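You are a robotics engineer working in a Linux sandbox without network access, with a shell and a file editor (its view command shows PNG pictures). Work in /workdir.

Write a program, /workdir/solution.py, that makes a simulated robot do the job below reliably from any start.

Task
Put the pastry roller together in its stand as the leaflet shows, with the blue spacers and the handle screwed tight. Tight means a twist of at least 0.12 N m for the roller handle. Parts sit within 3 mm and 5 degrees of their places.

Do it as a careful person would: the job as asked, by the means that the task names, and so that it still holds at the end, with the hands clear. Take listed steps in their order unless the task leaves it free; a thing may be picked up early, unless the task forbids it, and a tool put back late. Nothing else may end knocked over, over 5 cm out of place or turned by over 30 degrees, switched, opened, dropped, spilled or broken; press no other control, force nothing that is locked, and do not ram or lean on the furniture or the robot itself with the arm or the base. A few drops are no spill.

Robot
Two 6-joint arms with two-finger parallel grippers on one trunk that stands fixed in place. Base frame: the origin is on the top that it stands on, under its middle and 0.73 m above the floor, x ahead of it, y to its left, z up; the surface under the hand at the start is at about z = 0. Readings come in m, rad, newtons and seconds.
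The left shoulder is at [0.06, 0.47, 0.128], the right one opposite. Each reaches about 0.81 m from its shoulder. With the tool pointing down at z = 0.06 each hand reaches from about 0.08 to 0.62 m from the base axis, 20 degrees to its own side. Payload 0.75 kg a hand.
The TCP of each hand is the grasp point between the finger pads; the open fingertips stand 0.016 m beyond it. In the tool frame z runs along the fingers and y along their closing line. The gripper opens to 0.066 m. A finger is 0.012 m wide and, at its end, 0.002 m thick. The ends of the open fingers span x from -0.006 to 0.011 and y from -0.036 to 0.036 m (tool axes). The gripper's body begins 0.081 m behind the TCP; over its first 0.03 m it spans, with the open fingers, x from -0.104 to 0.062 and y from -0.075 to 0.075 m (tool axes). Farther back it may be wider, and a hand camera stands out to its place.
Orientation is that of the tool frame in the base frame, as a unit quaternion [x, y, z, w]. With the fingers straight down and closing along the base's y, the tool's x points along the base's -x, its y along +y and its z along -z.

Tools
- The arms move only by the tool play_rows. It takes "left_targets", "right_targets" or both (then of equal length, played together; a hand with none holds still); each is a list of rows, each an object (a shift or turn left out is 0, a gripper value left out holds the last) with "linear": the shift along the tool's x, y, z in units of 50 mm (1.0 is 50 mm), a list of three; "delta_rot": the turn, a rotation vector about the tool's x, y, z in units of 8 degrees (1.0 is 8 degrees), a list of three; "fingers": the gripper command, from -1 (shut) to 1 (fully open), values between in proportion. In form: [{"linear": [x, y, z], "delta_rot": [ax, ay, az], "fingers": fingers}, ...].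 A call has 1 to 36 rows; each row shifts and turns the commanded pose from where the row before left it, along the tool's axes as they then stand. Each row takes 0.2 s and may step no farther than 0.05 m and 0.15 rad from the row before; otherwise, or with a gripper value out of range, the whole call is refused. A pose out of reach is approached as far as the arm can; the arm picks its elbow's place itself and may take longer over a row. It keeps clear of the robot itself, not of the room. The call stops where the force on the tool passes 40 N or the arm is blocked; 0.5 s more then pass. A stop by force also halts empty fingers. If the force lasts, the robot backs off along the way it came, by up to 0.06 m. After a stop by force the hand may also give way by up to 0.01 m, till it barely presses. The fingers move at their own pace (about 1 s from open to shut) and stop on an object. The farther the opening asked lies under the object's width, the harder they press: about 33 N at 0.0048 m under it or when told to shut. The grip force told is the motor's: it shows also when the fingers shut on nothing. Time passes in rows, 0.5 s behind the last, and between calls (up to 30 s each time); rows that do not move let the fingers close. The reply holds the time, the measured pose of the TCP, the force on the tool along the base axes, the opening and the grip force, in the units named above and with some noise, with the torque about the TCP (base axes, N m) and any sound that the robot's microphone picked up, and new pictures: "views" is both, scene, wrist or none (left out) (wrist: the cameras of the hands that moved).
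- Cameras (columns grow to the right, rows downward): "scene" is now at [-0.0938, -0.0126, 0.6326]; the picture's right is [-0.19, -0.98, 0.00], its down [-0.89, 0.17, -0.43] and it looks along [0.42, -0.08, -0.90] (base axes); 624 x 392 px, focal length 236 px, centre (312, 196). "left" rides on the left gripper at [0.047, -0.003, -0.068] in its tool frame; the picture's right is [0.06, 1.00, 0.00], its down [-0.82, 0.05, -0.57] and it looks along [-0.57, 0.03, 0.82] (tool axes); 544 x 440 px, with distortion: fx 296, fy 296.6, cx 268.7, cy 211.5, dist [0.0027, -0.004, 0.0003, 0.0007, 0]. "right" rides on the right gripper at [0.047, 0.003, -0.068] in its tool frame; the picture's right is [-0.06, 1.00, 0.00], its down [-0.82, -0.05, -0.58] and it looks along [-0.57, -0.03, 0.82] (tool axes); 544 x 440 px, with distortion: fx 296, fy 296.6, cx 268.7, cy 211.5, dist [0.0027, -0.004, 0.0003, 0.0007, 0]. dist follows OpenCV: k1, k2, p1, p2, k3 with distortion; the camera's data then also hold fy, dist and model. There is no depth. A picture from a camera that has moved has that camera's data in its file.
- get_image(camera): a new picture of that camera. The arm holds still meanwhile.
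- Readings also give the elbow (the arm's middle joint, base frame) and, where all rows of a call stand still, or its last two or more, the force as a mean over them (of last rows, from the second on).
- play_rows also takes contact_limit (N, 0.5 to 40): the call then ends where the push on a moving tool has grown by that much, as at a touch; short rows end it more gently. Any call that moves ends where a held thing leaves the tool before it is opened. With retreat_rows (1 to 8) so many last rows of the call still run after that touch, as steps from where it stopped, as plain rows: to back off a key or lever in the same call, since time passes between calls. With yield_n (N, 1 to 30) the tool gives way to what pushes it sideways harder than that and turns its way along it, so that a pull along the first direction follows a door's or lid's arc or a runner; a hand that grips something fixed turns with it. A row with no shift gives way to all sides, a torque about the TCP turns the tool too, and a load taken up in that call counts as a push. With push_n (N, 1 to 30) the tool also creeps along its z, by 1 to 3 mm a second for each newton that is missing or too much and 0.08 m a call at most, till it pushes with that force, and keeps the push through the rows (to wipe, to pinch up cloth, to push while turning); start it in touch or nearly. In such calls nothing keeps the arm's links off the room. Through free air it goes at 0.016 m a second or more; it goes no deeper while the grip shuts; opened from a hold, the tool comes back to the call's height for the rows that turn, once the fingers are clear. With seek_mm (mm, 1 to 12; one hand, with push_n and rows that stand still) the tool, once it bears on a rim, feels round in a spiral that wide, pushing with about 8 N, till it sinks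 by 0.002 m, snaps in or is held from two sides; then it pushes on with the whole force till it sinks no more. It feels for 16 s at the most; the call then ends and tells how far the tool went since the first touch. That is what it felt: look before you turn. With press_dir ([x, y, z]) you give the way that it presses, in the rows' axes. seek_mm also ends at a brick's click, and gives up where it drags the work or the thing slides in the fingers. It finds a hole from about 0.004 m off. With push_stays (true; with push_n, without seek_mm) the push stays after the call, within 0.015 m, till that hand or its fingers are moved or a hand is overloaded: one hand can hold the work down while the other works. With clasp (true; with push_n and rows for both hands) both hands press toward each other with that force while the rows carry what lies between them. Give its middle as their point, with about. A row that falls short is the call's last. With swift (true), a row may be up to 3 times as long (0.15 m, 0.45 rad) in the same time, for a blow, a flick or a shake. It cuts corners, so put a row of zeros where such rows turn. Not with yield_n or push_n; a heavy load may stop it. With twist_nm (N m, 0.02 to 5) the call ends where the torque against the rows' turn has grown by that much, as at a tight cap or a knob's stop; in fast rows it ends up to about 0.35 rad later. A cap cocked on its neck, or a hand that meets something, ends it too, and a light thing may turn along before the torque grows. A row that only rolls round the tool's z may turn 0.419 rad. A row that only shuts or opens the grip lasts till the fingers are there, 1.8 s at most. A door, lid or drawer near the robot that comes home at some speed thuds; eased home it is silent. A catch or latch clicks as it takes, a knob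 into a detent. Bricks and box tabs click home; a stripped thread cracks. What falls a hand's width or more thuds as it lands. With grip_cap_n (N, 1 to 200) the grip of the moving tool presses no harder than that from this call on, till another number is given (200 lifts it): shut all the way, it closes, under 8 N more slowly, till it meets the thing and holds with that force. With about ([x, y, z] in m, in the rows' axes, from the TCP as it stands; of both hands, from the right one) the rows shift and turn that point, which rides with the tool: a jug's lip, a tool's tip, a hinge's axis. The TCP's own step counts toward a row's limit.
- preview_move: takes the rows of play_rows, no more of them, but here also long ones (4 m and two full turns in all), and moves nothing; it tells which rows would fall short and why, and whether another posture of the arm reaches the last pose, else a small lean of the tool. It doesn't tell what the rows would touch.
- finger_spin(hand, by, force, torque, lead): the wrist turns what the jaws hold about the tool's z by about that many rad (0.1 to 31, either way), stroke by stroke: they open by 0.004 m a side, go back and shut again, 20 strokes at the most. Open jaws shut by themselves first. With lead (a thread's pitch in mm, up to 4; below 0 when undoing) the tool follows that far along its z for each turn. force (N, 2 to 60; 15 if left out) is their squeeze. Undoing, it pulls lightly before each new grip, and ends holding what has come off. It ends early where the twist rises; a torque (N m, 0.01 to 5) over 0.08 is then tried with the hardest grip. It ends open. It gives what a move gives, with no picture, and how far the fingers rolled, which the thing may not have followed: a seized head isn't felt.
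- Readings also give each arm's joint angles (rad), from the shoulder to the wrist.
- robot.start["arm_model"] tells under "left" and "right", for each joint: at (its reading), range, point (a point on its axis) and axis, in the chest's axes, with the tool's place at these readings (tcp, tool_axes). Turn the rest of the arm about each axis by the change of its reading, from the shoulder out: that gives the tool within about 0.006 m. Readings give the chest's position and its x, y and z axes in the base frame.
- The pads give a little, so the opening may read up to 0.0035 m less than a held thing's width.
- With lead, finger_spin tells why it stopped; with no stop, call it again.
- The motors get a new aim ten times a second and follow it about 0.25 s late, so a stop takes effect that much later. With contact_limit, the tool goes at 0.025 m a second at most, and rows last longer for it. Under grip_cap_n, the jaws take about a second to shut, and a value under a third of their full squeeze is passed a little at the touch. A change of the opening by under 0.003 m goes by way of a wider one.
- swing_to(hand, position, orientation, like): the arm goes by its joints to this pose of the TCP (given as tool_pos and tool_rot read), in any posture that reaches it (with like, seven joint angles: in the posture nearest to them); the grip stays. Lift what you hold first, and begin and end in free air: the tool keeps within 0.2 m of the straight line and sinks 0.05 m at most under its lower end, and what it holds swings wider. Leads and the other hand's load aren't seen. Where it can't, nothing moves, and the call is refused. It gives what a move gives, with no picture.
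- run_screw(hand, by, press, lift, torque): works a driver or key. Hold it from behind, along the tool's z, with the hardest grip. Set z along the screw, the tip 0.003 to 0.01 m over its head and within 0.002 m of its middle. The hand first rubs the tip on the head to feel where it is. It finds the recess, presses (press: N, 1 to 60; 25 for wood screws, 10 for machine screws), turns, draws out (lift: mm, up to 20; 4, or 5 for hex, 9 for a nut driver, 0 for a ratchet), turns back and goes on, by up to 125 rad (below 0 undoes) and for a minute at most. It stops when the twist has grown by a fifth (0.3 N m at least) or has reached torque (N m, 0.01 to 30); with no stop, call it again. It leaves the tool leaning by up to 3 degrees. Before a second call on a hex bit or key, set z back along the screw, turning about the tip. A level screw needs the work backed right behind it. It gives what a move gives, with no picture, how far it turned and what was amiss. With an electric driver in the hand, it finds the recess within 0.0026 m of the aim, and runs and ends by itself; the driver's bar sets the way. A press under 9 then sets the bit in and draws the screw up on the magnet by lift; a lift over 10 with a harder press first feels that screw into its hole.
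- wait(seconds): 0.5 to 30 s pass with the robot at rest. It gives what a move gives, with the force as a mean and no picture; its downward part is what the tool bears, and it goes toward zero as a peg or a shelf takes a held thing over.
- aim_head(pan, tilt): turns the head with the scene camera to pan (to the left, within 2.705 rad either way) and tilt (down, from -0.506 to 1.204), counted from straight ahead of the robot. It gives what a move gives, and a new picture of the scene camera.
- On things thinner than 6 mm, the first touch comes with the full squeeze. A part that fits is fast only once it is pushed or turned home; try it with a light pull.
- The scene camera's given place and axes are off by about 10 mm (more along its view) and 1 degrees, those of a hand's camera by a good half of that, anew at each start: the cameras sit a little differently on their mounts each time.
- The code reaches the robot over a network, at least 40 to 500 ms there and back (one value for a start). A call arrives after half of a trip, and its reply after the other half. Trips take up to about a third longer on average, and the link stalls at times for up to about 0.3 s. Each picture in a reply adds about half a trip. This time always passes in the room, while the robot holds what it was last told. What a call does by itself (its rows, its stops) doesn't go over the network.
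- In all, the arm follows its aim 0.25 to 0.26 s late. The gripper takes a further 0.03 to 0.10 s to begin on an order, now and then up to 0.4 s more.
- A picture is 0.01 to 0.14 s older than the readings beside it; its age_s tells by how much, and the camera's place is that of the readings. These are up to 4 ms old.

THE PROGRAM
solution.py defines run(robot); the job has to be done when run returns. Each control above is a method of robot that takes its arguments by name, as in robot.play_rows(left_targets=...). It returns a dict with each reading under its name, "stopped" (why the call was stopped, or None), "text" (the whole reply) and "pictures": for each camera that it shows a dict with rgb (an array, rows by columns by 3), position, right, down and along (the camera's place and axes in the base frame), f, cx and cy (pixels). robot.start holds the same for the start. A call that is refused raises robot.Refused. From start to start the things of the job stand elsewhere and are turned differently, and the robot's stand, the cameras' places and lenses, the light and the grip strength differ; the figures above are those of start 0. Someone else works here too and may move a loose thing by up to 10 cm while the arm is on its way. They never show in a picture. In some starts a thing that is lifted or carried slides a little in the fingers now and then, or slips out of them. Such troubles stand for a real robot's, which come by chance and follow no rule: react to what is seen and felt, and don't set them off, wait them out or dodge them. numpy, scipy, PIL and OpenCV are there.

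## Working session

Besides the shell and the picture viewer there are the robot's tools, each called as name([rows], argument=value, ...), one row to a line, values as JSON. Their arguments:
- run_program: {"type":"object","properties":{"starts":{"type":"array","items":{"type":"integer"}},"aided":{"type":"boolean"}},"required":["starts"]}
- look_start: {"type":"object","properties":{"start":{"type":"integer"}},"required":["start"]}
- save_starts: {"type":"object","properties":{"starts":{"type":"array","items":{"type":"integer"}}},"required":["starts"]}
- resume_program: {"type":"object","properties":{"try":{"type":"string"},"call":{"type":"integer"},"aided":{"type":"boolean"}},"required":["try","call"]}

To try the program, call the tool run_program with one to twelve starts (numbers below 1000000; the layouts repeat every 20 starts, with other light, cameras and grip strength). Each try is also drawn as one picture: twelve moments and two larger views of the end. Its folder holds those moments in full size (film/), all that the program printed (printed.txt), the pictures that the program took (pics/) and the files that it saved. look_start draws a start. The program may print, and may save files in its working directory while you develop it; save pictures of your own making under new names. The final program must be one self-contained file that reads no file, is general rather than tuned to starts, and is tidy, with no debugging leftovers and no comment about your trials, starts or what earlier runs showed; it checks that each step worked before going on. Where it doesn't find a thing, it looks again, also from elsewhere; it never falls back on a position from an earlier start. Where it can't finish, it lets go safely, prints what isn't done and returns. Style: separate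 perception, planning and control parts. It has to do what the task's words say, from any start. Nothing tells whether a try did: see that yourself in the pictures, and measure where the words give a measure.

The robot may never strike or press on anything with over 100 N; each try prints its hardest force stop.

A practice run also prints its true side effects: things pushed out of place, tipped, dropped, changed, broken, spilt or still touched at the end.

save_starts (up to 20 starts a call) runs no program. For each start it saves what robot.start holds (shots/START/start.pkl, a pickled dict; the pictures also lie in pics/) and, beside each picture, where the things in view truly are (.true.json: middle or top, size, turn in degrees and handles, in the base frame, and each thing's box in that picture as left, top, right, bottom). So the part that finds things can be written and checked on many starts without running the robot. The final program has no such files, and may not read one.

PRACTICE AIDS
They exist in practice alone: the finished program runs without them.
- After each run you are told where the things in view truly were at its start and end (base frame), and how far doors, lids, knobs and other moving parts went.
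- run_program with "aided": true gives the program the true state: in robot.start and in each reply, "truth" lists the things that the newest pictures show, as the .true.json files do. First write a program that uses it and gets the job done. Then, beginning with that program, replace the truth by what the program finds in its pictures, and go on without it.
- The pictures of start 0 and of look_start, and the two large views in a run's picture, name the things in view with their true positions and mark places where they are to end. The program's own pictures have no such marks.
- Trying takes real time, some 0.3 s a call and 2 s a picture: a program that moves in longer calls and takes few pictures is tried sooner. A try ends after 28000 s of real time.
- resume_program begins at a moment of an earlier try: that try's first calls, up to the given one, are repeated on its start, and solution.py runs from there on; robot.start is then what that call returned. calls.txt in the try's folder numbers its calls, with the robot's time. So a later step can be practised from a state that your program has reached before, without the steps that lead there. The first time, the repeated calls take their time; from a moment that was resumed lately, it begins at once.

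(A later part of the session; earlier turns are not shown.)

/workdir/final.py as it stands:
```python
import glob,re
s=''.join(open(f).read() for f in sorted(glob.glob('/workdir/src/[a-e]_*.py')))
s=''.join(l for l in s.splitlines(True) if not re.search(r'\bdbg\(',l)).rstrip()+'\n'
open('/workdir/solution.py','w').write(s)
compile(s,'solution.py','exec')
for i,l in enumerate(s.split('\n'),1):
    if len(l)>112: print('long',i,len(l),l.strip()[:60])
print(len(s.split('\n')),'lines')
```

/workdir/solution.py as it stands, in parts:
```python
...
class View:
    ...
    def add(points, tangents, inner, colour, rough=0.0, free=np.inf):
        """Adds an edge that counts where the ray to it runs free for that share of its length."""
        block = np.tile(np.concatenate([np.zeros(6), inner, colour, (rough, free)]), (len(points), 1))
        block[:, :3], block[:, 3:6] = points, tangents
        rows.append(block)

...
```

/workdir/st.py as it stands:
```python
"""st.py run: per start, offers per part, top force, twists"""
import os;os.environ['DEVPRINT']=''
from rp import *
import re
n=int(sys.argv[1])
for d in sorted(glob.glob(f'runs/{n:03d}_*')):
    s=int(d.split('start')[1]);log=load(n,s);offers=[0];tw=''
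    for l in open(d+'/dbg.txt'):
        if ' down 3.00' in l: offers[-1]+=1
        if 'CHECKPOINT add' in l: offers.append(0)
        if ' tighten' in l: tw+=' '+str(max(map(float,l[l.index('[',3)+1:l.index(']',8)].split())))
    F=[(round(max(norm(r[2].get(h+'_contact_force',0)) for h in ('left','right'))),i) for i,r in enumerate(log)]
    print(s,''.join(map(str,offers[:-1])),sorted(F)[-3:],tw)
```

run_program(starts=[199,319,339,359,220,250,254,232,233,238])

```text
start 199: the program ran to its end; ended at 873 s after 363 calls; force stops 0; side effects: none; picture: runs/029_start199/film.png
truly, at the start (base frame, m): roller axle middle [0.33, 0.1, 0.103], turned -70.0 degrees; fluted wheel middle [0.193, -0.212, 0.019], turned 81.0 degrees; blue spacer middle [0.32, -0.177, 0.014], turned -40.0 degrees; fluted wheel middle [0.191, -0.358, 0.019], turned 50.0 degrees; blue spacer middle [0.428, 0.07, 0.014], turned -88.0 degrees; fluted wheel middle [0.156, -0.095, 0.019], turned 159.0 degrees; blue spacer middle [0.41, 0.15, 0.014], turned -26.0 degrees; fluted wheel middle [0.333, -0.342, 0.019], turned 13.0 degrees; roller handle middle [0.096, -0.199, 0.013], turned -4.0 degrees; red spacer middle [0.36, 0.195, 0.019], turned -90.0 degrees; red spacer middle [0.24, 0.133, 0.019], turned -90.0 degrees; roller stand middle [0.28, -0.05, 0.034], turned -90.0 degrees; red spacer middle [0.27, 0.25, 0.019], turned -90.0 degrees; roller board middle [0.3, -0.05, 0.02], turned -90.0 degrees; roller leaflet middle [0.574, -0.049, 0.133], turned -91.0 degrees
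truly, at the end (base frame, m): roller axle middle [0.28, -0.05, 0.119], turned -35.0 degrees; fluted wheel middle [0.28, -0.05, 0.129], turned 94.0 degrees; fluted wheel middle [0.28, -0.05, 0.189], turned -109.0 degrees; fluted wheel middle [0.28, -0.05, 0.099], turned 44.0 degrees; blue spacer middle [0.28, -0.05, 0.174], turned 177.0 degrees; fluted wheel middle [0.28, -0.051, 0.159], turned 85.0 degrees; roller handle middle [0.28, -0.05, 0.232], turned 105.0 degrees; red spacer middle [0.27, 0.25, 0.019], turned -90.0 degrees; red spacer middle [0.36, 0.195, 0.019], turned -90.0 degrees; red spacer middle [0.24, 0.133, 0.019], turned -90.0 degrees
Trying again, as stopped in row 16 (right hand): the held thing left the tool; the commanded pose is now the measured one.
The pastry roller is put together, and its handle is tight.
real 1090 cpu 88 mem 265

start 319: the program ran to its end; ended at 934 s after 380 calls; force stops 0; side effects: none; picture: runs/029_start319/film.png
truly, at the start (base frame, m): roller axle middle [0.33, 0.1, 0.103], turned -70.0 degrees; fluted wheel middle [0.193, -0.212, 0.019], turned 81.0 degrees; blue spacer middle [0.32, -0.177, 0.014], turned -40.0 degrees; fluted wheel middle [0.191, -0.358, 0.019], turned 50.0 degrees; blue spacer middle [0.428, 0.07, 0.014], turned -88.0 degrees; fluted wheel middle [0.156, -0.095, 0.019], turned 159.0 degrees; blue spacer middle [0.41, 0.15, 0.014], turned -26.0 degrees; fluted wheel middle [0.333, -0.342, 0.019], turned 13.0 degrees; roller handle middle [0.096, -0.199, 0.013], turned -4.0 degrees; red spacer middle [0.36, 0.195, 0.019], turned -90.0 degrees; red spacer middle [0.24, 0.133, 0.019], turned -90.0 degrees; red spacer middle [0.27, 0.25, 0.019], turned -90.0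 degrees; roller stand middle [0.28, -0.05, 0.034], turned -90.0 degrees; roller board middle [0.3, -0.05, 0.02], turned -90.0 degrees; roller leaflet middle [0.574, -0.049, 0.133], turned -91.0 degrees
truly, at the end (base frame, m): roller axle middle [0.28, -0.05, 0.119], turned -35.0 degrees; fluted wheel middle [0.28, -0.05, 0.129], turned 88.0 degrees; fluted wheel middle [0.28, -0.05, 0.189], turned -104.0 degrees; fluted wheel middle [0.28, -0.05, 0.099], turned 62.0 degrees; blue spacer middle [0.28, -0.05, 0.174], turned -172.0 degrees; fluted wheel middle [0.28, -0.05, 0.159], turned 80.0 degrees; roller handle middle [0.28, -0.05, 0.232], turned 45.0 degrees; red spacer middle [0.27, 0.25, 0.019], turned -90.0 degrees; red spacer middle [0.36, 0.195, 0.019], turned -90.0 degrees
Trying again, as the wheel is not where it was.
The pastry roller is put together, and its handle is tight.
real 1121 cpu 82 mem 262

start 339: the program ran to its end; ended at 774 s after 336 calls; force stops 0; side effects: none; picture: runs/029_start339/film.png
truly, at the start (base frame, m): roller axle middle [0.33, 0.1, 0.103], turned -70.0 degrees; fluted wheel middle [0.193, -0.212, 0.019], turned 81.0 degrees; blue spacer middle [0.32, -0.177, 0.014], turned -40.0 degrees; fluted wheel middle [0.191, -0.358, 0.019], turned 50.0 degrees; blue spacer middle [0.428, 0.07, 0.014], turned -88.0 degrees; fluted wheel middle [0.156, -0.095, 0.019], turned 159.0 degrees; blue spacer middle [0.41, 0.15, 0.014], turned -26.0 degrees; fluted wheel middle [0.333, -0.342, 0.019], turned 13.0 degrees; roller handle middle [0.096, -0.199, 0.013], turned -4.0 degrees; red spacer middle [0.36, 0.195, 0.019], turned -90.0 degrees; red spacer middle [0.24, 0.133, 0.019], turned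 -90.0 degrees; roller stand middle [0.28, -0.05, 0.034], turned -90.0 degrees; red spacer middle [0.27, 0.25, 0.019], turned -90.0 degrees; roller board middle [0.3, -0.05, 0.02], turned -90.0 degrees; roller leaflet middle [0.574, -0.049, 0.133], turned -91.0 degrees
truly, at the end (base frame, m): roller axle middle [0.28, -0.05, 0.119], turned -35.0 degrees; fluted wheel middle [0.28, -0.05, 0.129], turned 87.0 degrees; fluted wheel middle [0.28, -0.05, 0.189], turned -105.0 degrees; fluted wheel middle [0.28, -0.05, 0.099], turned 45.0 degrees; blue spacer middle [0.28, -0.05, 0.174], turned -160.0 degrees; fluted wheel middle [0.28, -0.05, 0.159], turned 79.0 degrees; roller handle middle [0.28, -0.05, 0.232], turned 106.0 degrees; red spacer middle [0.27, 0.25, 0.019], turned -90.0 degrees; red spacer middle [0.36, 0.195, 0.019], turned -90.0 degrees
The pastry roller is put together, and its handle is tight.
real 959 cpu 79 mem 277

start 359: the program ran to its end; ended at 823 s after 363 calls; force stops 0; side effects: none; picture: runs/029_start359/film.png
truly, at the start (base frame, m): roller axle middle [0.33, 0.1, 0.103], turned -70.0 degrees; fluted wheel middle [0.193, -0.212, 0.019], turned 81.0 degrees; blue spacer middle [0.32, -0.177, 0.014], turned -40.0 degrees; fluted wheel middle [0.191, -0.358, 0.019], turned 50.0 degrees; blue spacer middle [0.428, 0.07, 0.014], turned -88.0 degrees; fluted wheel middle [0.156, -0.095, 0.019], turned 159.0 degrees; blue spacer middle [0.41, 0.15, 0.014], turned -26.0 degrees; fluted wheel middle [0.333, -0.342, 0.019], turned 13.0 degrees; roller handle middle [0.096, -0.199, 0.013], turned -4.0 degrees; red spacer middle [0.36, 0.195, 0.019], turned -90.0 degrees; red spacer middle [0.24,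 0.133, 0.019], turned -90.0 degrees; roller stand middle [0.28, -0.05, 0.034], turned -90.0 degrees; roller board middle [0.3, -0.05, 0.02], turned -90.0 degrees; red spacer middle [0.27, 0.25, 0.019], turned -90.0 degrees; roller leaflet middle [0.574, -0.049, 0.133], turned -91.0 degrees
truly, at the end (base frame, m): roller axle middle [0.28, -0.05, 0.119], turned -34.0 degrees; fluted wheel middle [0.28, -0.05, 0.129], turned 87.0 degrees; fluted wheel middle [0.28, -0.05, 0.189], turned -104.0 degrees; fluted wheel middle [0.28, -0.05, 0.099], turned 45.0 degrees; blue spacer middle [0.28, -0.05, 0.174], turned -156.0 degrees; fluted wheel middle [0.28, -0.05, 0.159], turned 85.0 degrees; roller handle middle [0.28, -0.05, 0.232], turned 106.0 degrees; red spacer middle [0.27, 0.25, 0.019], turned -90.0 degrees; red spacer middle [0.36, 0.195, 0.019], turned -90.0 degrees
The pastry roller is put together, and its handle is tight.
real 1033 cpu 70 mem 266

start 220: the program ran to its end; ended at 949 s after 374 calls; force stops 0; side effects: none; picture: runs/029_start220/film.png
truly, at the start (base frame, m): roller axle middle [0.28, 0.15, 0.103], turned -70.0 degrees; fluted wheel middle [0.274, -0.146, 0.019], turned -49.0 degrees; blue spacer middle [0.369, 0.19, 0.014], turned -117.0 degrees; fluted wheel middle [0.119, -0.308, 0.019], turned -165.0 degrees; blue spacer middle [0.111, 0.081, 0.014], turned -42.0 degrees; fluted wheel middle [0.067, -0.147, 0.014], turned -113.0 degrees; blue spacer middle [0.106, 0.006, 0.014], turned 45.0 degrees; fluted wheel middle [0.235, -0.33, 0.019], turned -48.0 degrees; roller handle middle [0.394, -0.084, 0.041], turned -85.0 degrees; red spacer middle [0.31, 0.245, 0.019], turned -90.0 degrees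; roller leaflet middle [0.52, 0.0, 0.133], turned -90.0 degrees; roller stand middle [0.23, 0.0, 0.034], turned -90.0 degrees; roller board middle [0.25, 0.0, 0.02], turned -90.0 degrees; red spacer middle [0.22, 0.3, 0.019], turned -90.0 degrees; red spacer middle [0.19, 0.183, 0.019], turned -90.0 degrees
truly, at the end (base frame, m): fluted wheel middle [0.23, 0.0, 0.099], turned -146.0 degrees; fluted wheel middle [0.23, 0.0, 0.129], turned 41.0 degrees; fluted wheel middle [0.23, 0.0, 0.189], turned 100.0 degrees; fluted wheel middle [0.23, 0.0, 0.159], turned 168.0 degrees; roller handle middle [0.23, 0.0, 0.232], turned -14.0 degrees; red spacer middle [0.22, 0.3, 0.019], turned -90.0 degrees; red spacer middle [0.31, 0.245, 0.019], turned -90.0 degrees; red spacer middle [0.19, 0.183, 0.019], turned -90.0 degrees; blue tray middle [0.395, -0.83, 0.013], turned -90.0 degrees
Trying again, as the blue spacer is not where it was.
Trying again, as the wheel is not where it was.
Trying again, as the wheel is not where it was.
The pastry roller is put together, and its handle is tight.
real 1102 cpu 98 mem 260

start 250: the program ran to its end; ended at 818 s after 350 calls; force stops 0; side effects: none; picture: runs/029_start250/film.png
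truly, at the start (base frame, m): roller axle middle [0.33, 0.2, 0.103], turned -70.0 degrees; fluted wheel middle [0.248, -0.13, 0.019], turned 150.0 degrees; blue spacer middle [0.26, 0.156, 0.014], turned 177.0 degrees; fluted wheel middle [0.391, -0.059, 0.019], turned -75.0 degrees; blue spacer middle [0.124, 0.282, 0.011], turned 120.0 degrees; fluted wheel middle [0.134, -0.158, 0.019], turned 45.0 degrees; blue spacer middle [0.238, 0.29, 0.014], turned 41.0 degrees; fluted wheel middle [0.399, -0.203, 0.019], turned 112.0 degrees; roller handle middle [0.327, -0.272, 0.041], turned -112.0 degrees; red spacer middle [0.36, 0.295, 0.019], turned -90.0 degrees; red spacer middle [0.27, 0.35, 0.019], turned -90.0 degrees; red spacer middle [0.24, 0.233, 0.019], turned -90.0 degrees; roller stand middle [0.28, 0.05, 0.034], turned -90.0 degrees; roller board middle [0.3, 0.05, 0.02], turned -90.0 degrees; blue tray middle [0.445, -0.78, 0.013], turned -90.0 degrees; roller leaflet middle [0.57, 0.05, 0.133], turned -90.0 degrees
truly, at the end (base frame, m): roller axle middle [0.28, 0.05, 0.119], turned -154.0 degrees; fluted wheel middle [0.28, 0.05, 0.129], turned 35.0 degrees; fluted wheel middle [0.28, 0.05, 0.099], turned -89.0 degrees; fluted wheel middle [0.28, 0.05, 0.159], turned -71.0 degrees; fluted wheel middle [0.28, 0.05, 0.189], turned 179.0 degrees; roller handle middle [0.28, 0.05, 0.232], turned -143.0 degrees; red spacer middle [0.27, 0.35, 0.019], turned -90.0 degrees; red spacer middle [0.36, 0.295, 0.019], turned -90.0 degrees; red spacer middle [0.24, 0.233, 0.019], turned -90.0 degrees; blue tray middle [0.445, -0.78, 0.013], turned -90.0 degrees
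The pastry roller is put together, and its handle is tight.
real 1047 cpu 73 mem 287

start 254: the program ran to its end; ended at 699 s after 313 calls; force stops 0; side effects: none; picture: runs/029_start254/film.png
truly, at the start (base frame, m): roller axle middle [0.38, 0.05, 0.103], turned -70.0 degrees; fluted wheel middle [0.251, -0.424, 0.019], turned -128.0 degrees; blue spacer middle [0.185, 0.006, 0.014], turned 167.0 degrees; fluted wheel middle [0.127, -0.206, 0.01], turned 137.0 degrees; blue spacer middle [0.198, 0.131, 0.014], turned 1.0 degrees; fluted wheel middle [0.374, -0.437, 0.019], turned 88.0 degrees; blue spacer middle [0.224, 0.018, 0.014], turned -88.0 degrees; fluted wheel middle [0.371, -0.289, 0.019], turned -29.0 degrees; roller handle middle [0.476, -0.123, 0.041], turned -2.0 degrees; roller stand middle [0.33, -0.1, 0.034], turned -90.0 degrees; red spacer middle [0.32, 0.2, 0.019], turned -90.0 degrees; red spacer middle [0.29, 0.083, 0.019], turned -90.0 degrees; red spacer middle [0.41, 0.145, 0.019], turned -90.0 degrees; roller board middle [0.35, -0.1, 0.02], turned -90.0 degrees; roller leaflet middle [0.62, -0.1, 0.133], turned -90.0 degrees
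truly, at the end (base frame, m): roller axle middle [0.33, -0.1, 0.119], turned -95.0 degrees; fluted wheel middle [0.33, -0.099, 0.159], turned -23.0 degrees; blue spacer middle [0.33, -0.1, 0.144], turned 157.0 degrees; fluted wheel middle [0.33, -0.1, 0.129], turned 123.0 degrees; fluted wheel middle [0.33, -0.1, 0.189], turned 154.0 degrees; blue spacer middle [0.33, -0.1, 0.114], turned -107.0 degrees; fluted wheel middle [0.33, -0.1, 0.099], turned 37.0 degrees; roller handle middle [0.33, -0.1, 0.232], turned 106.0 degrees; red spacer middle [0.32, 0.2, 0.019], turned -90.0 degrees
The pastry roller is put together, and its handle is tight.
real 914 cpu 61 mem 261

start 232: the program ran to its end; ended at 727 s after 310 calls; force stops 0; side effects: none; picture: runs/029_start232/film.png
truly, at the start (base frame, m): roller axle middle [0.33, 0.05, 0.103], turned -70.0 degrees; fluted wheel middle [0.192, -0.215, 0.019], turned -22.0 degrees; blue spacer middle [0.316, 0.097, 0.014], turned 102.0 degrees; fluted wheel middle [0.308, -0.374, 0.019], turned -78.0 degrees; blue spacer middle [0.177, -0.004, 0.014], turned -178.0 degrees; fluted wheel middle [0.395, -0.338, 0.019], turned -127.0 degrees; blue spacer middle [0.183, 0.205, 0.014], turned 2.0 degrees; fluted wheel middle [0.397, -0.13, 0.019], turned -168.0 degrees; roller handle middle [0.259, -0.44, 0.041], turned 123.0 degrees; red spacer middle [0.36, 0.145, 0.019], turned -90.0 degrees; red spacer middle [0.27, 0.2, 0.019], turned -90.0 degrees; red spacer middle [0.24, 0.083, 0.019], turned -90.0 degrees; roller leaflet middle [0.576, -0.105, 0.133], turned -90.0 degrees; roller stand middle [0.28, -0.1, 0.034], turned -90.0 degrees; roller board middle [0.3, -0.1, 0.02],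 turned -90.0 degrees
truly, at the end (base frame, m): roller axle middle [0.28, -0.1, 0.119], turned -95.0 degrees; fluted wheel middle [0.28, -0.1, 0.129], turned -6.0 degrees; fluted wheel middle [0.28, -0.1, 0.189], turned 166.0 degrees; fluted wheel middle [0.28, -0.1, 0.159], turned -51.0 degrees; blue spacer middle [0.28, -0.1, 0.174], turned 95.0 degrees; fluted wheel middle [0.28, -0.1, 0.099], turned 134.0 degrees; roller handle middle [0.28, -0.1, 0.232], turned 95.0 degrees; red spacer middle [0.27, 0.2, 0.019], turned -90.0 degrees; red spacer middle [0.36, 0.145, 0.019], turned -90.0 degrees
The pastry roller is put together, and its handle is tight.
real 907 cpu 61 mem 266

start 233: the program ran to its end; ended at 879 s after 353 calls; force stops 0; side effects: none; picture: runs/029_start233/film.png
truly, at the start (base frame, m): roller axle middle [0.38, 0.15, 0.103], turned -70.0 degrees; fluted wheel middle [0.452, 0.05, 0.019], turned 9.0 degrees; blue spacer middle [0.216, -0.136, 0.014], turned -162.0 degrees; fluted wheel middle [0.467, -0.259, 0.019], turned 45.0 degrees; blue spacer middle [0.192, 0.119, 0.014], turned 149.0 degrees; fluted wheel middle [0.282, -0.271, 0.019], turned -155.0 degrees; blue spacer middle [0.425, 0.285, 0.014], turned 31.0 degrees; fluted wheel middle [0.468, -0.151, 0.019], turned 28.0 degrees; roller handle middle [0.379, -0.326, 0.041], turned -85.0 degrees; red spacer middle [0.29, 0.183, 0.019], turned -90.0 degrees; red spacer middle [0.41, 0.245, 0.019], turned -90.0 degrees; roller stand middle [0.33, 0.0, 0.034], turned -90.0 degrees; red spacer middle [0.32, 0.3, 0.019], turned -90.0 degrees; roller board middle [0.35, 0.0, 0.02], turned -90.0 degrees; roller leaflet middle [0.625, 0.019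, 0.133], turned -90.0 degrees
truly, at the end (base frame, m): roller axle middle [0.33, 0.0, 0.119], turned -34.0 degrees; fluted wheel middle [0.33, 0.0, 0.099], turned 6.0 degrees; fluted wheel middle [0.33, 0.0, 0.189], turned 100.0 degrees; fluted wheel middle [0.33, 0.0, 0.159], turned -120.0 degrees; fluted wheel middle [0.33, 0.0, 0.129], turned 53.0 degrees; roller handle middle [0.33, 0.0, 0.232], turned -104.0 degrees; red spacer middle [0.32, 0.3, 0.019], turned -90.0 degrees; red spacer middle [0.41, 0.245, 0.019], turned -90.0 degrees; red spacer middle [0.29, 0.183, 0.019], turned -90.0 degrees
The pastry roller is put together, and its handle is tight.
real 1066 cpu 58 mem 265

start 238: the program ran to its end; ended at 843 s after 357 calls; force stops 0; side effects: none; picture: runs/029_start238/film.png
truly, at the start (base frame, m): roller axle middle [0.33, 0.1, 0.103], turned -70.0 degrees; fluted wheel middle [0.225, -0.19, 0.019], turned -90.0 degrees; blue spacer middle [0.214, 0.245, 0.014], turned -127.0 degrees; fluted wheel middle [0.141, -0.21, 0.019], turned -143.0 degrees; blue spacer middle [0.137, -0.096, 0.014], turned -112.0 degrees; fluted wheel middle [0.227, -0.357, 0.019], turned -170.0 degrees; blue spacer middle [0.401, 0.178, 0.014], turned -112.0 degrees; fluted wheel middle [0.314, -0.183, 0.019], turned 9.0 degrees; roller handle middle [0.395, -0.2, 0.041], turned 165.0 degrees; red spacer middle [0.36, 0.195, 0.019], turned -90.0 degrees; red spacer middle [0.27, 0.25, 0.019], turned -90.0 degrees; roller stand middle [0.28, -0.05, 0.034], turned -90.0 degrees; roller board middle [0.3, -0.05, 0.02], turned -90.0 degrees; red spacer middle [0.24, 0.133, 0.019], turned -90.0 degrees; roller leaflet middle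 [0.57, -0.05, 0.133], turned -90.0 degrees
truly, at the end (base frame, m): roller axle middle [0.28, -0.05, 0.119], turned -35.0 degrees; fluted wheel middle [0.28, -0.05, 0.129], turned -117.0 degrees; blue spacer middle [0.28, -0.05, 0.174], turned -71.0 degrees; fluted wheel middle [0.28, -0.05, 0.159], turned 83.0 degrees; fluted wheel middle [0.28, -0.05, 0.189], turned 29.0 degrees; fluted wheel middle [0.28, -0.05, 0.099], turned 60.0 degrees; roller handle middle [0.28, -0.05, 0.232], turned 166.0 degrees; red spacer middle [0.27, 0.25, 0.019], turned -90.0 degrees; red spacer middle [0.36, 0.195, 0.019], turned -90.0 degrees; red spacer middle [0.24, 0.133, 0.019], turned -90.0 degrees
Trying again, as the wheel is not in its place.
Trying again, as the wheel is not where it was.
The pastry roller is put together, and its handle is tight.
real 1067 cpu 77 mem 268
```

```bash
cd /workdir && export OMP_NUM_THREADS=1; cp -r src src_v7; python3 st.py 29; grep -E "LANDED" runs/029_start*/dbg.txt | cut -c1-200; echo; grep -v " stock \|  find " runs/029_start199/dbg.txt | grep -B8 -A6 "SETBACK" | cut -c1-170; echo ----; grep -v " stock \|  find " runs/029_start238/dbg.txt | grep -B14 -A8 "SETBACK"  | cut -c1-170; echo ---;  grep -v " stock " runs/029_start220/dbg.txt | grep -B6 -A1 "SETBACK"  | cut -c1-170
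```

```text
199 111111111 [(25, 321), (26, 17), (28, 19)]  0.43
220 111111111 [(24, 343), (25, 17), (26, 267)]  0.37
232 111111111 [(28, 211), (29, 160), (30, 153)]  0.38
233 111111114 [(31, 298), (32, 260), (32, 273)]  0.33
238 111111111 [(25, 183), (27, 182), (28, 174)]  0.36
250 211111111 [(28, 10), (28, 293), (29, 45)]  0.42
254 111111111 [(24, 32), (25, 14), (28, 246)]  0.35
319 111111112 [(27, 10), (27, 16), (28, 17)]  0.33
339 111111111 [(26, 295), (28, 10), (28, 16)]  0.42
359 111111111 [(28, 45), (29, 16), (30, 44)]  0.36

[262] fetch handle right False [  99.56 -190.84   12.38] 91.42 tilt -55.00 44.00 [ 1.79  0.4   2.   -0.52  1.43 -1.25]
[264] again handle 0.84 [ 1.89  1.02  0.25  1.42 -2.22 -0.  ]
[266] again handle 0.72 [ 0.71  0.85 -0.12  0.32 -0.18  0.  ]
[266] other 0.72 [ 0.71  0.85 -0.12  0.32 -0.18  0.  ]
[268] settle 2 [0.85 0.65 0.91]
[269] gap 23.20 33.6
[271] load 0.76 [-0.03  0.1  -0.21 -0.53  1.45 -0.11] gap 23.20
[272] STOPPED stopped in row 16 (right hand): the held thing left the tool; the commanded pose is now the measured one
[272] SETBACK stopped in row 16 (right hand): the held thing left the tool; the commanded pose is now the measured one
[275] stand 0.87 [ 0.13 -0.22  0.    0.    0.    0.  ]
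[282] fetch handle right False [ 140.03 -184.75   21.74] 92.10 tilt -55.00 44.00 [ 1.83  0.22  2.28 -0.87  1.16  0.07]
[285] again handle 0.80 [ 1.73 -0.73 -1.12  1.71  2.91 -0.  ]
[287] again handle 0.74 [ 0.94 -0.37  1.   -2.25 -3.57  0.  ]
[287] other 0.74 [ 0.94 -0.37  1.   -2.25 -3.57  0.  ]
[289] settle 2 [-0.38 -0.23 -0.24]
----
[123] again wheel 1.04 [-0.22  0.57  0.51  0.    0.    0.  ]
[125] again wheel 0.99 [ 0.32 -0.18 -0.08  0.    0.    0.  ]
[128] settle 3 [ 0.13 -0.33  0.59]
[129] gap 20.60 31.1
[131] load 0.91 [ 0.15 -0.11  1.69  0.25 -0.15 -0.  ] gap 20.60
[133] load 0.74 [-0.05 -0.02  0.81  0.14 -0.26 -0.  ] gap 20.60
[133] tip 0.81 [ 0.17 -0.43 -0.31]
[135] load 0.68 [-0.01  0.05 -0.34 -0.01  0.15  0.  ] gap 20.60
[138] STOPPED stopped in row 5 (right hand): the held thing left the tool; the commanded pose is now the measured one
[142] in place wheel 0.63 [-1.87 -0.53 -1.06  0.    0.   -0.  ] 0.83
[148] stand 0.91 [ 0.05 -0.35  0.    0.    0.   -0.  ]
[148] in place wheel 0.50 [ 1.97  0.86 -2.    0.    0.    0.  ] 0.79
[148] in place wheel 0.40 [-4.39 -2.75 -1.8   0.    0.    0.  ] 0.83
[148] in place wheel 0.52 [ 3.97  2.67 -4.36  0.    0.    0.  ] 0.85
[148] SETBACK the wheel is not in its place
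[150] stand 0.87 [-0.1   0.07  0.    0.    0.   -0.  ]
[158] stand 0.88 [-0.07 -0.    0.    0.    0.   -0.  ]
[158] in place wheel 0.43 [-2.    0.31  1.22  0.    0.    0.  ] 0.60
[158] in place wheel 0.46 [ 0.04 -2.89 -1.31  0.    0.    0.  ] 0.83
[158] in place wheel 0.13 [4.15 1.78 0.01 0.   0.   0.  ] 0.66
[158] fetch wheel left True [318.72  32.03  19.  ] 0.00 tilt 29.00 42.00 [-0.89  0.56  1.51 -0.49  0.99 -1.55]
[161] again wheel 0.76 [-0.2   0.79  0.04  0.    0.    0.  ]
[163] again wheel 0.66 [-0.09 -0.1  -0.09  0.    0.    0.  ]
--
[202] stand 0.81 [-0.36  0.18  0.    0.    0.   -0.  ]
[202] tip 0.76 [ 0.08 -0.29 -0.39]
[204] load 0.75 [-0.16  0.07  2.97 -0.61  2.9   0.  ] gap 22.10
[205] settle 1 [ 0.14 -0.63  1.07]
[206] down 3.00 [ 1.23  1.17 -4.51  0.2  -0.03  0.14] [ 1.2 -3.1  5.2]
[207] down 8.00 [ 1.12  0.69 -7.77 -0.03  0.04  0.12] [  8.3 -17.2   4.3]
[208] down 16.00 [  1.47  -0.11 -15.26  -0.12  -0.4   -0.25] [  7.1 -16.6   4.2]
[209] down 30.00 [ -0.18   0.9  -29.4    0.25  -0.23  -0.07] [  7.8 -17.5   4.4]
[210] down 60.00 [  0.46   2.04 -59.13   0.32  -0.35   0.34] [ 1.7 -1.8  6.2]
[211] down 75.00 [  2.53   1.8  -71.16   0.32  -0.82   0.12] [ 3.  -5.6 11.5]
[214] in place blue spacer 0.86 [ 0.62  0.54 -0.85  0.    0.   -0.  ] 0.81
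[214] CHECKPOINT add_part 5 real 677 t 544
[214] fetch wheel right True [ 144.99 -202.93   19.  ] 0.00 tilt 29.00 42.00 [0.93 0.08 2.27 0.51 1.04 0.85]
[217] again wheel 0.14 [1.28 0.75 0.   0.   0.   0.  ]
[217] SETBACK the wheel is not where it was
[219] stand 0.87 [ 0.42 -0.26  0.    0.    0.   -0.  ]
[219] fetch wheel right True [ 198.55 -236.26   19.  ] 0.00 tilt 29.00 42.00 [0.73 0.11 2.23 0.43 1.13 0.71]
[221] again wheel 0.95 [0.13 0.59 0.64 0.   0.   0.  ]
[223] again wheel 0.89 [-0.27 -0.04 -0.08  0.    0.    0.  ]
[224] settle 1 [ 0.03 -0.27 -0.76]
[225] gap 20.90 31.4
[227] load 0.83 [ 0.04  0.2   0.29  0.83 -0.34  0.  ] gap 20.90
[230] load 0.80 [ 0.13 -0.09  1.59 -1.08  0.25  0.  ] gap 20.90
---
[214] in place wheel 0.90 [-0.57  0.32  2.51  0.    0.   -0.  ] 0.00
[214] CHECKPOINT add_part 6 real 684 t 548
[214] fetch blue spacer left True [365.84 197.04  14.11] 0.00 tilt 29.00 44.00 [-0.99  0.36  1.89  0.63  0.96  1.26]
[218] again blue spacer 1.01 [-0.17  0.09 -0.19  0.    0.    0.  ]
[220] again blue spacer 0.08 [0. 0. 0. 0. 0. 0.]
[220]  find blue spacer [416. 206.] [0.12 0.27 0.27 0.27 0.22 0.31 0.25 0.4  0.13 0.5 ] 1
[220] SETBACK the blue spacer is not where it was
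[222] stand 0.91 [ 0.33 -0.34  0.    0.    0.   -0.  ]
--
[251] in place blue spacer 0.76 [-0.73  0.74 -0.23  0.    0.   -0.  ] 0.81
[251] CHECKPOINT add_part 7 real 773 t 638
[251] fetch wheel right True [  66.13 -142.23   10.  ] 0.00 tilt 29.00 42.00 [1.25 0.22 2.1  0.52 1.06 0.93]
[254] again wheel 0.33 [-4.12  1.27 -0.08  0.    0.    0.  ]
[254]  find wheel [  50. -140.] [0.2  0.26 0.28 0.15] 1
[254]  find wheel [  44. -256.] [0.15 0.12 0.09 0.13] 1
[254] SETBACK the wheel is not where it was
[256] stand 0.89 [ 0.03 -0.08  0.    0.    0.   -0.  ]
--
[256]  find wheel [ 416. -180.] [0.5  0.65 0.57 0.48] 1
[256]  find handle [402. -76.] [0.73 0.75 0.73 0.51 0.5  0.64] 1
[256] fetch wheel right True [  66.02 -142.25   10.  ] 0.00 tilt 29.00 42.00 [1.25 0.22 2.11 0.52 1.06 0.93]
[258] again wheel 0.35 [-1.11  0.66  0.09  0.    0.    0.  ]
[258]  find wheel [  50. -138.] [0.18 0.29 0.25 0.12] 1
[258]  find wheel [  44. -256.] [0.1  0.08 0.1  0.12] 1
[258] SETBACK the wheel is not where it was
[260] stand 0.91 [ 0.52 -0.28  0.    0.    0.   -0.  ]
```

```bash
cd /workdir && export OMP_NUM_THREADS=1; grep -v " stock \|  find " runs/029_start233/dbg.txt | sed -n '/add_part 8/,$p' | cut -c1-170 | head -70;  grep -v " stock \|  find " runs/029_start319/dbg.txt | sed -n '/fetch handle right True/,/add_part 9/p' | cut -c1-170 | head -40
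```

```text
[249] CHECKPOINT add_part 8 real 762 t 642
[249] fetch handle right True [ 380.34 -323.73   41.18] 0.00 tilt -15.00 44.00 [ 0.28  0.08  2.18  0.35  0.75 -1.17]
[251] again handle 0.90 [ 0.26 -0.46  0.03  0.    0.   -8.  ]
[253] again handle 0.91 [0.11 0.48 0.16 0.   0.   2.  ]
[254] settle 1 [ 0.44 -0.36  0.05]
[255] gap 23.20 33.1
[257] load 0.81 [-0.72 -0.41  0.25 -0.31  0.61  0.25] gap 23.20
[259] load 0.92 [-0.09  0.2  -0.18  0.06  0.41 -0.47] gap 23.20
[261] load 0.89 [-0.06 -0.17  0.1  -0.02 -0.28 -0.03] gap 23.20
[261] tip 0.78 [ 0.14 -0.01 -0.4 ]
[263] load 0.82 [ 0.03  0.14 -0.1   0.    0.3  -0.1 ] gap 23.20
[266] settle 3 [-0.17  0.92 -1.2 ]
[267] down 3.00 [ 1.69  1.24  0.98  0.43 -0.54 -0.03] [13.6 21.6 10. ]
[268] down 8.00 [ 0.16  0.83  0.07  0.57 -1.   -0.09] [ 1.3  1.8 -3.5]
[269] load 0.87 [ 0.02  0.02 -0.    0.03 -0.02 -0.07] gap 23.20
[272] load 0.91 [-0.03 -0.15  0.08 -0.07 -0.24  0.24] gap 23.20
[274] load 0.91 [ 0.01  0.14 -0.07  0.04  0.23 -0.05] gap 23.20
[274] tip 0.82 [ 0.44  0.27 -0.74]
[276] load 0.82 [ 0.03 -0.01 -0.03 -0.05  0.06 -0.07] gap 23.20
[280] settle 4 [ 0.61 -0.07  0.12]
[281] down 3.00 [ 0.37  2.81  0.32  0.27 -0.52  0.02] [ 9.9 16.7  7. ]
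[282] down 8.00 [ 1.44  2.02  0.27  0.74 -1.08 -0.02] [10.6 18.1  9.3]
[283] load 0.90 [ 0.01  0.07  0.    0.1  -0.03 -0.07] gap 23.20
[286] load 0.91 [-0.03 -0.04  0.02 -0.04 -0.03  0.02] gap 23.20
[288] load 0.89 [-0.03 -0.23  0.09 -0.11 -0.28  0.14] gap 23.20
[288] tip 0.85 [ 0.5   0.4  -0.86]
[290] load 0.81 [ 0.01  0.1  -0.07 -0.01  0.26 -0.03] gap 23.20
[293] settle 3 [ 0.06 -0.04  0.92]
[294] down 3.00 [ 0.36 -1.59  0.3   0.03 -0.36 -0.22] [ 9.3 14.8  6.1]
[295] down 8.00 [ 0.27 -1.12  0.28  0.3  -1.2  -0.12] [11.  18.1 13.7]
[296] load 0.89 [ 0.08  0.06 -0.03  0.01 -0.02 -0.06] gap 23.20
[299] load 0.91 [-0.08  0.02  0.03  0.06  0.02 -0.07] gap 23.20
[301] load 0.90 [ 0.07 -0.15  0.03 -0.13 -0.18 -0.03] gap 23.20
[301] tip 0.78 [ 0.5   0.16 -0.66]
[303] load 0.81 [-0.06  0.11 -0.03  0.16  0.16  0.11] gap 23.20
[306] settle 3 [0.26 0.55 0.65]
[307] down 3.00 [-0.66  0.95 -1.66  0.56 -0.37  0.24] [13.2 22.5  8.9]
[308] down 8.00 [-0.38  1.46 -8.6   0.39 -0.16  0.39] [-4.2 -8.3  0.8]
[309] down 13.00 [ 1.38  2.74 -8.73  0.69 -0.71  0.46] [ 7.3 13.2 22.3]
[312] in place handle 0.90 [ 0.21 -0.08 -0.26  0.05  0.69 -9.94] 0.00
[312] CHECKPOINT add_part 9 real 911 t 767
[315] in place handle 0.86 [ 0.42  0.59  0.17  0.41  0.02 -1.34] 0.00
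[318] in place handle 0.85 [-0.04  0.06 -0.04  0.92  0.33 -0.54] 0.00
[318] settle 0 [-1.03  0.26 -0.53]
[320] stroke 0.75 0.02 24.30 [330.23   2.05 231.  ]
[322] stroke 1.50 0.04 24.40 [329.79   3.09 226.88]
[324] stroke 2.25 0.05 23.70 [329.64   2.95 228.1 ]
[326] stroke 3.00 0.02 24.50 [329.68   3.08 230.28]
[328] stroke 3.75 0.02 23.80 [331.03   1.45 227.91]
[330] stroke 3.93 0.09 24.30 [329.41   2.66 231.66]
[332] STOPPED stopped in row 7 (left hand): the torque grew by the amount asked; the commanded pose is now the measured one
[333] stroke 3.99 -0.03 43.60 [329.84   3.16 226.92]
[334] in place handle 0.89 [-0.54 -0.28  0.19  0.66  0.54  4.76] 0.00
[338] settle 2 [-0.77 -0.29 -1.93]
[348] tighten 0.03 [0.   0.   0.25 0.25 0.23 0.26 0.26 0.33] 23.20 31.0
[352] in place handle 0.90 [ 0.74 -0.33 -0.09  0.19  0.08 -9.69] 0.00
[352] CHECKPOINT screw_handle 9 real 1063 t 874
[353] CHECKPOINT clear_hands 9 real 1066 t 879
[293] fetch handle right True [ 174.08 -185.33   41.  ] 0.00 tilt -15.00 44.00 [ 1.35  0.03  2.25 -0.38  0.84  1.55]
[295] again handle 0.86 [-3.7  -0.05 -0.28  0.    0.    3.  ]
[297] again handle 0.81 [-0.75 -0.38  0.6   0.    0.   -1.  ]
[300] settle 3 [-1.05 -0.97 -0.83]
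[301] gap 23.60 20.8
[303] load 0.84 [ 0.25  0.19 -0.08 -0.49  1.02  0.74] gap 23.20
[305] load 0.93 [-0.34 -0.06  0.05  0.12  0.05  0.1 ] gap 23.20
[307] load 0.91 [-0.07 -0.06  0.02 -0.06  0.03 -0.03] gap 23.20
[307] tip 0.57 [ 0.32  0.39 -0.34]
[309] load 0.81 [-0.07  0.03 -0.01  0.02  0.11  0.12] gap 23.20
[312] settle 3 [-0.1  -0.    0.34]
[313] down 3.00 [ 3.89  0.98  0.3   0.15 -0.63 -0.09] [ 5.5  9.8 16.9]
[314] down 8.00 [ 2.1   0.47  0.46  0.15 -1.13  0.18] [ 6.4 11.8  3.5]
[315] load 0.87 [ 0.19  0.03 -0.04 -0.09 -0.   -0.05] gap 23.20
[318] load 0.91 [-0.13 -0.07  0.06  0.05 -0.12 -0.07] gap 23.20
[320] load 0.94 [ 0.03  0.05  0.01  0.1  -0.09  0.12] gap 23.20
[320] tip 0.71 [ 0.24  0.25 -0.  ]
[322] load 0.79 [-0.05  0.04 -0.06 -0.08  0.28  0.06] gap 23.20
[329] settle 7 [-0.79 -0.86 -2.21]
[330] down 3.00 [ 0.26  0.3   0.42  0.08 -0.48  0.38] [ 6.1 13.4  3.4]
[331] down 8.00 [ 2.69 -0.47 -8.69 -0.39 -0.32 -0.37] [ 4.8  9.3 14.2]
[332] down 13.00 [ 1.26 -0.97 -8.68 -0.05 -0.69  0.2 ] [ 8.2 15.9  6.5]
[335] in place handle 0.85 [  0.17  -0.52  -0.28  -0.31  -0.03 -39.17] 0.00
[335] CHECKPOINT add_part 9 real 976 t 837
```

```bash
cd /workdir && python3 final.py && cp solution.py final_v3.py && (python3 -m pyflakes solution.py 2>&1 | head); grep -n -i -E "dbg|open\(|pickle|truth|aided|import os|start [0-9]|trial|layout|earlier|TODO|print\(" solution.py; python3 - <<'E'
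import ast,re
s=open('/workdir/solution.py').read()
t=ast.parse(s)
names=set()
for n in ast.walk(t):
    if isinstance(n,(ast.FunctionDef,ast.ClassDef)): names.add(n.name)
for n in t.body:
    if isinstance(n,ast.Assign):
        for x in ast.walk(n.targets[0]):
            if isinstance(x,ast.Name): names.add(x.id)
    if isinstance(n,(ast.Import,ast.ImportFrom)):
        for a in n.names: names.add(a.asname or a.name)
print('unused:',[n for n in names if len(re.findall(r'\b'+n+r'\b',s))<2])
import builtins
defined=set(dir(builtins))|names|{a.arg for a in ast.walk(t) if isinstance(a,ast.arg)}|{x.id for x in ast.walk(t) if isinstance(x,ast.Name) and isinstance(x.ctx,ast.Store)}|{h.name for h in ast.walk(t) if isinstance(h,ast.ExceptHandler)}
print('undefined:',{x.id for x in ast.walk(t) if isinstance(x,ast.Name)}-defined)
E
python3 -c "import solution"; ls runs | sed 's/.*start//' | sort -n | uniq | tail -22 | tr '\n' ' '
```

```text
1932 lines
python3.13: No module named pyflakes
1907:                print(f"Trying again, as {setback}.")
1925:        print("The pastry roller is put together, and its handle is tight.")
1927:        print(f"Giving up, as {setback}. Not done: {', '.join(job.undone()) or 'the last check'}.")
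unused: []
undefined: set()
172 173 176 177 179 199 219 220 230 232 233 234 238 239 250 254 259 279 299 319 339 359 
```

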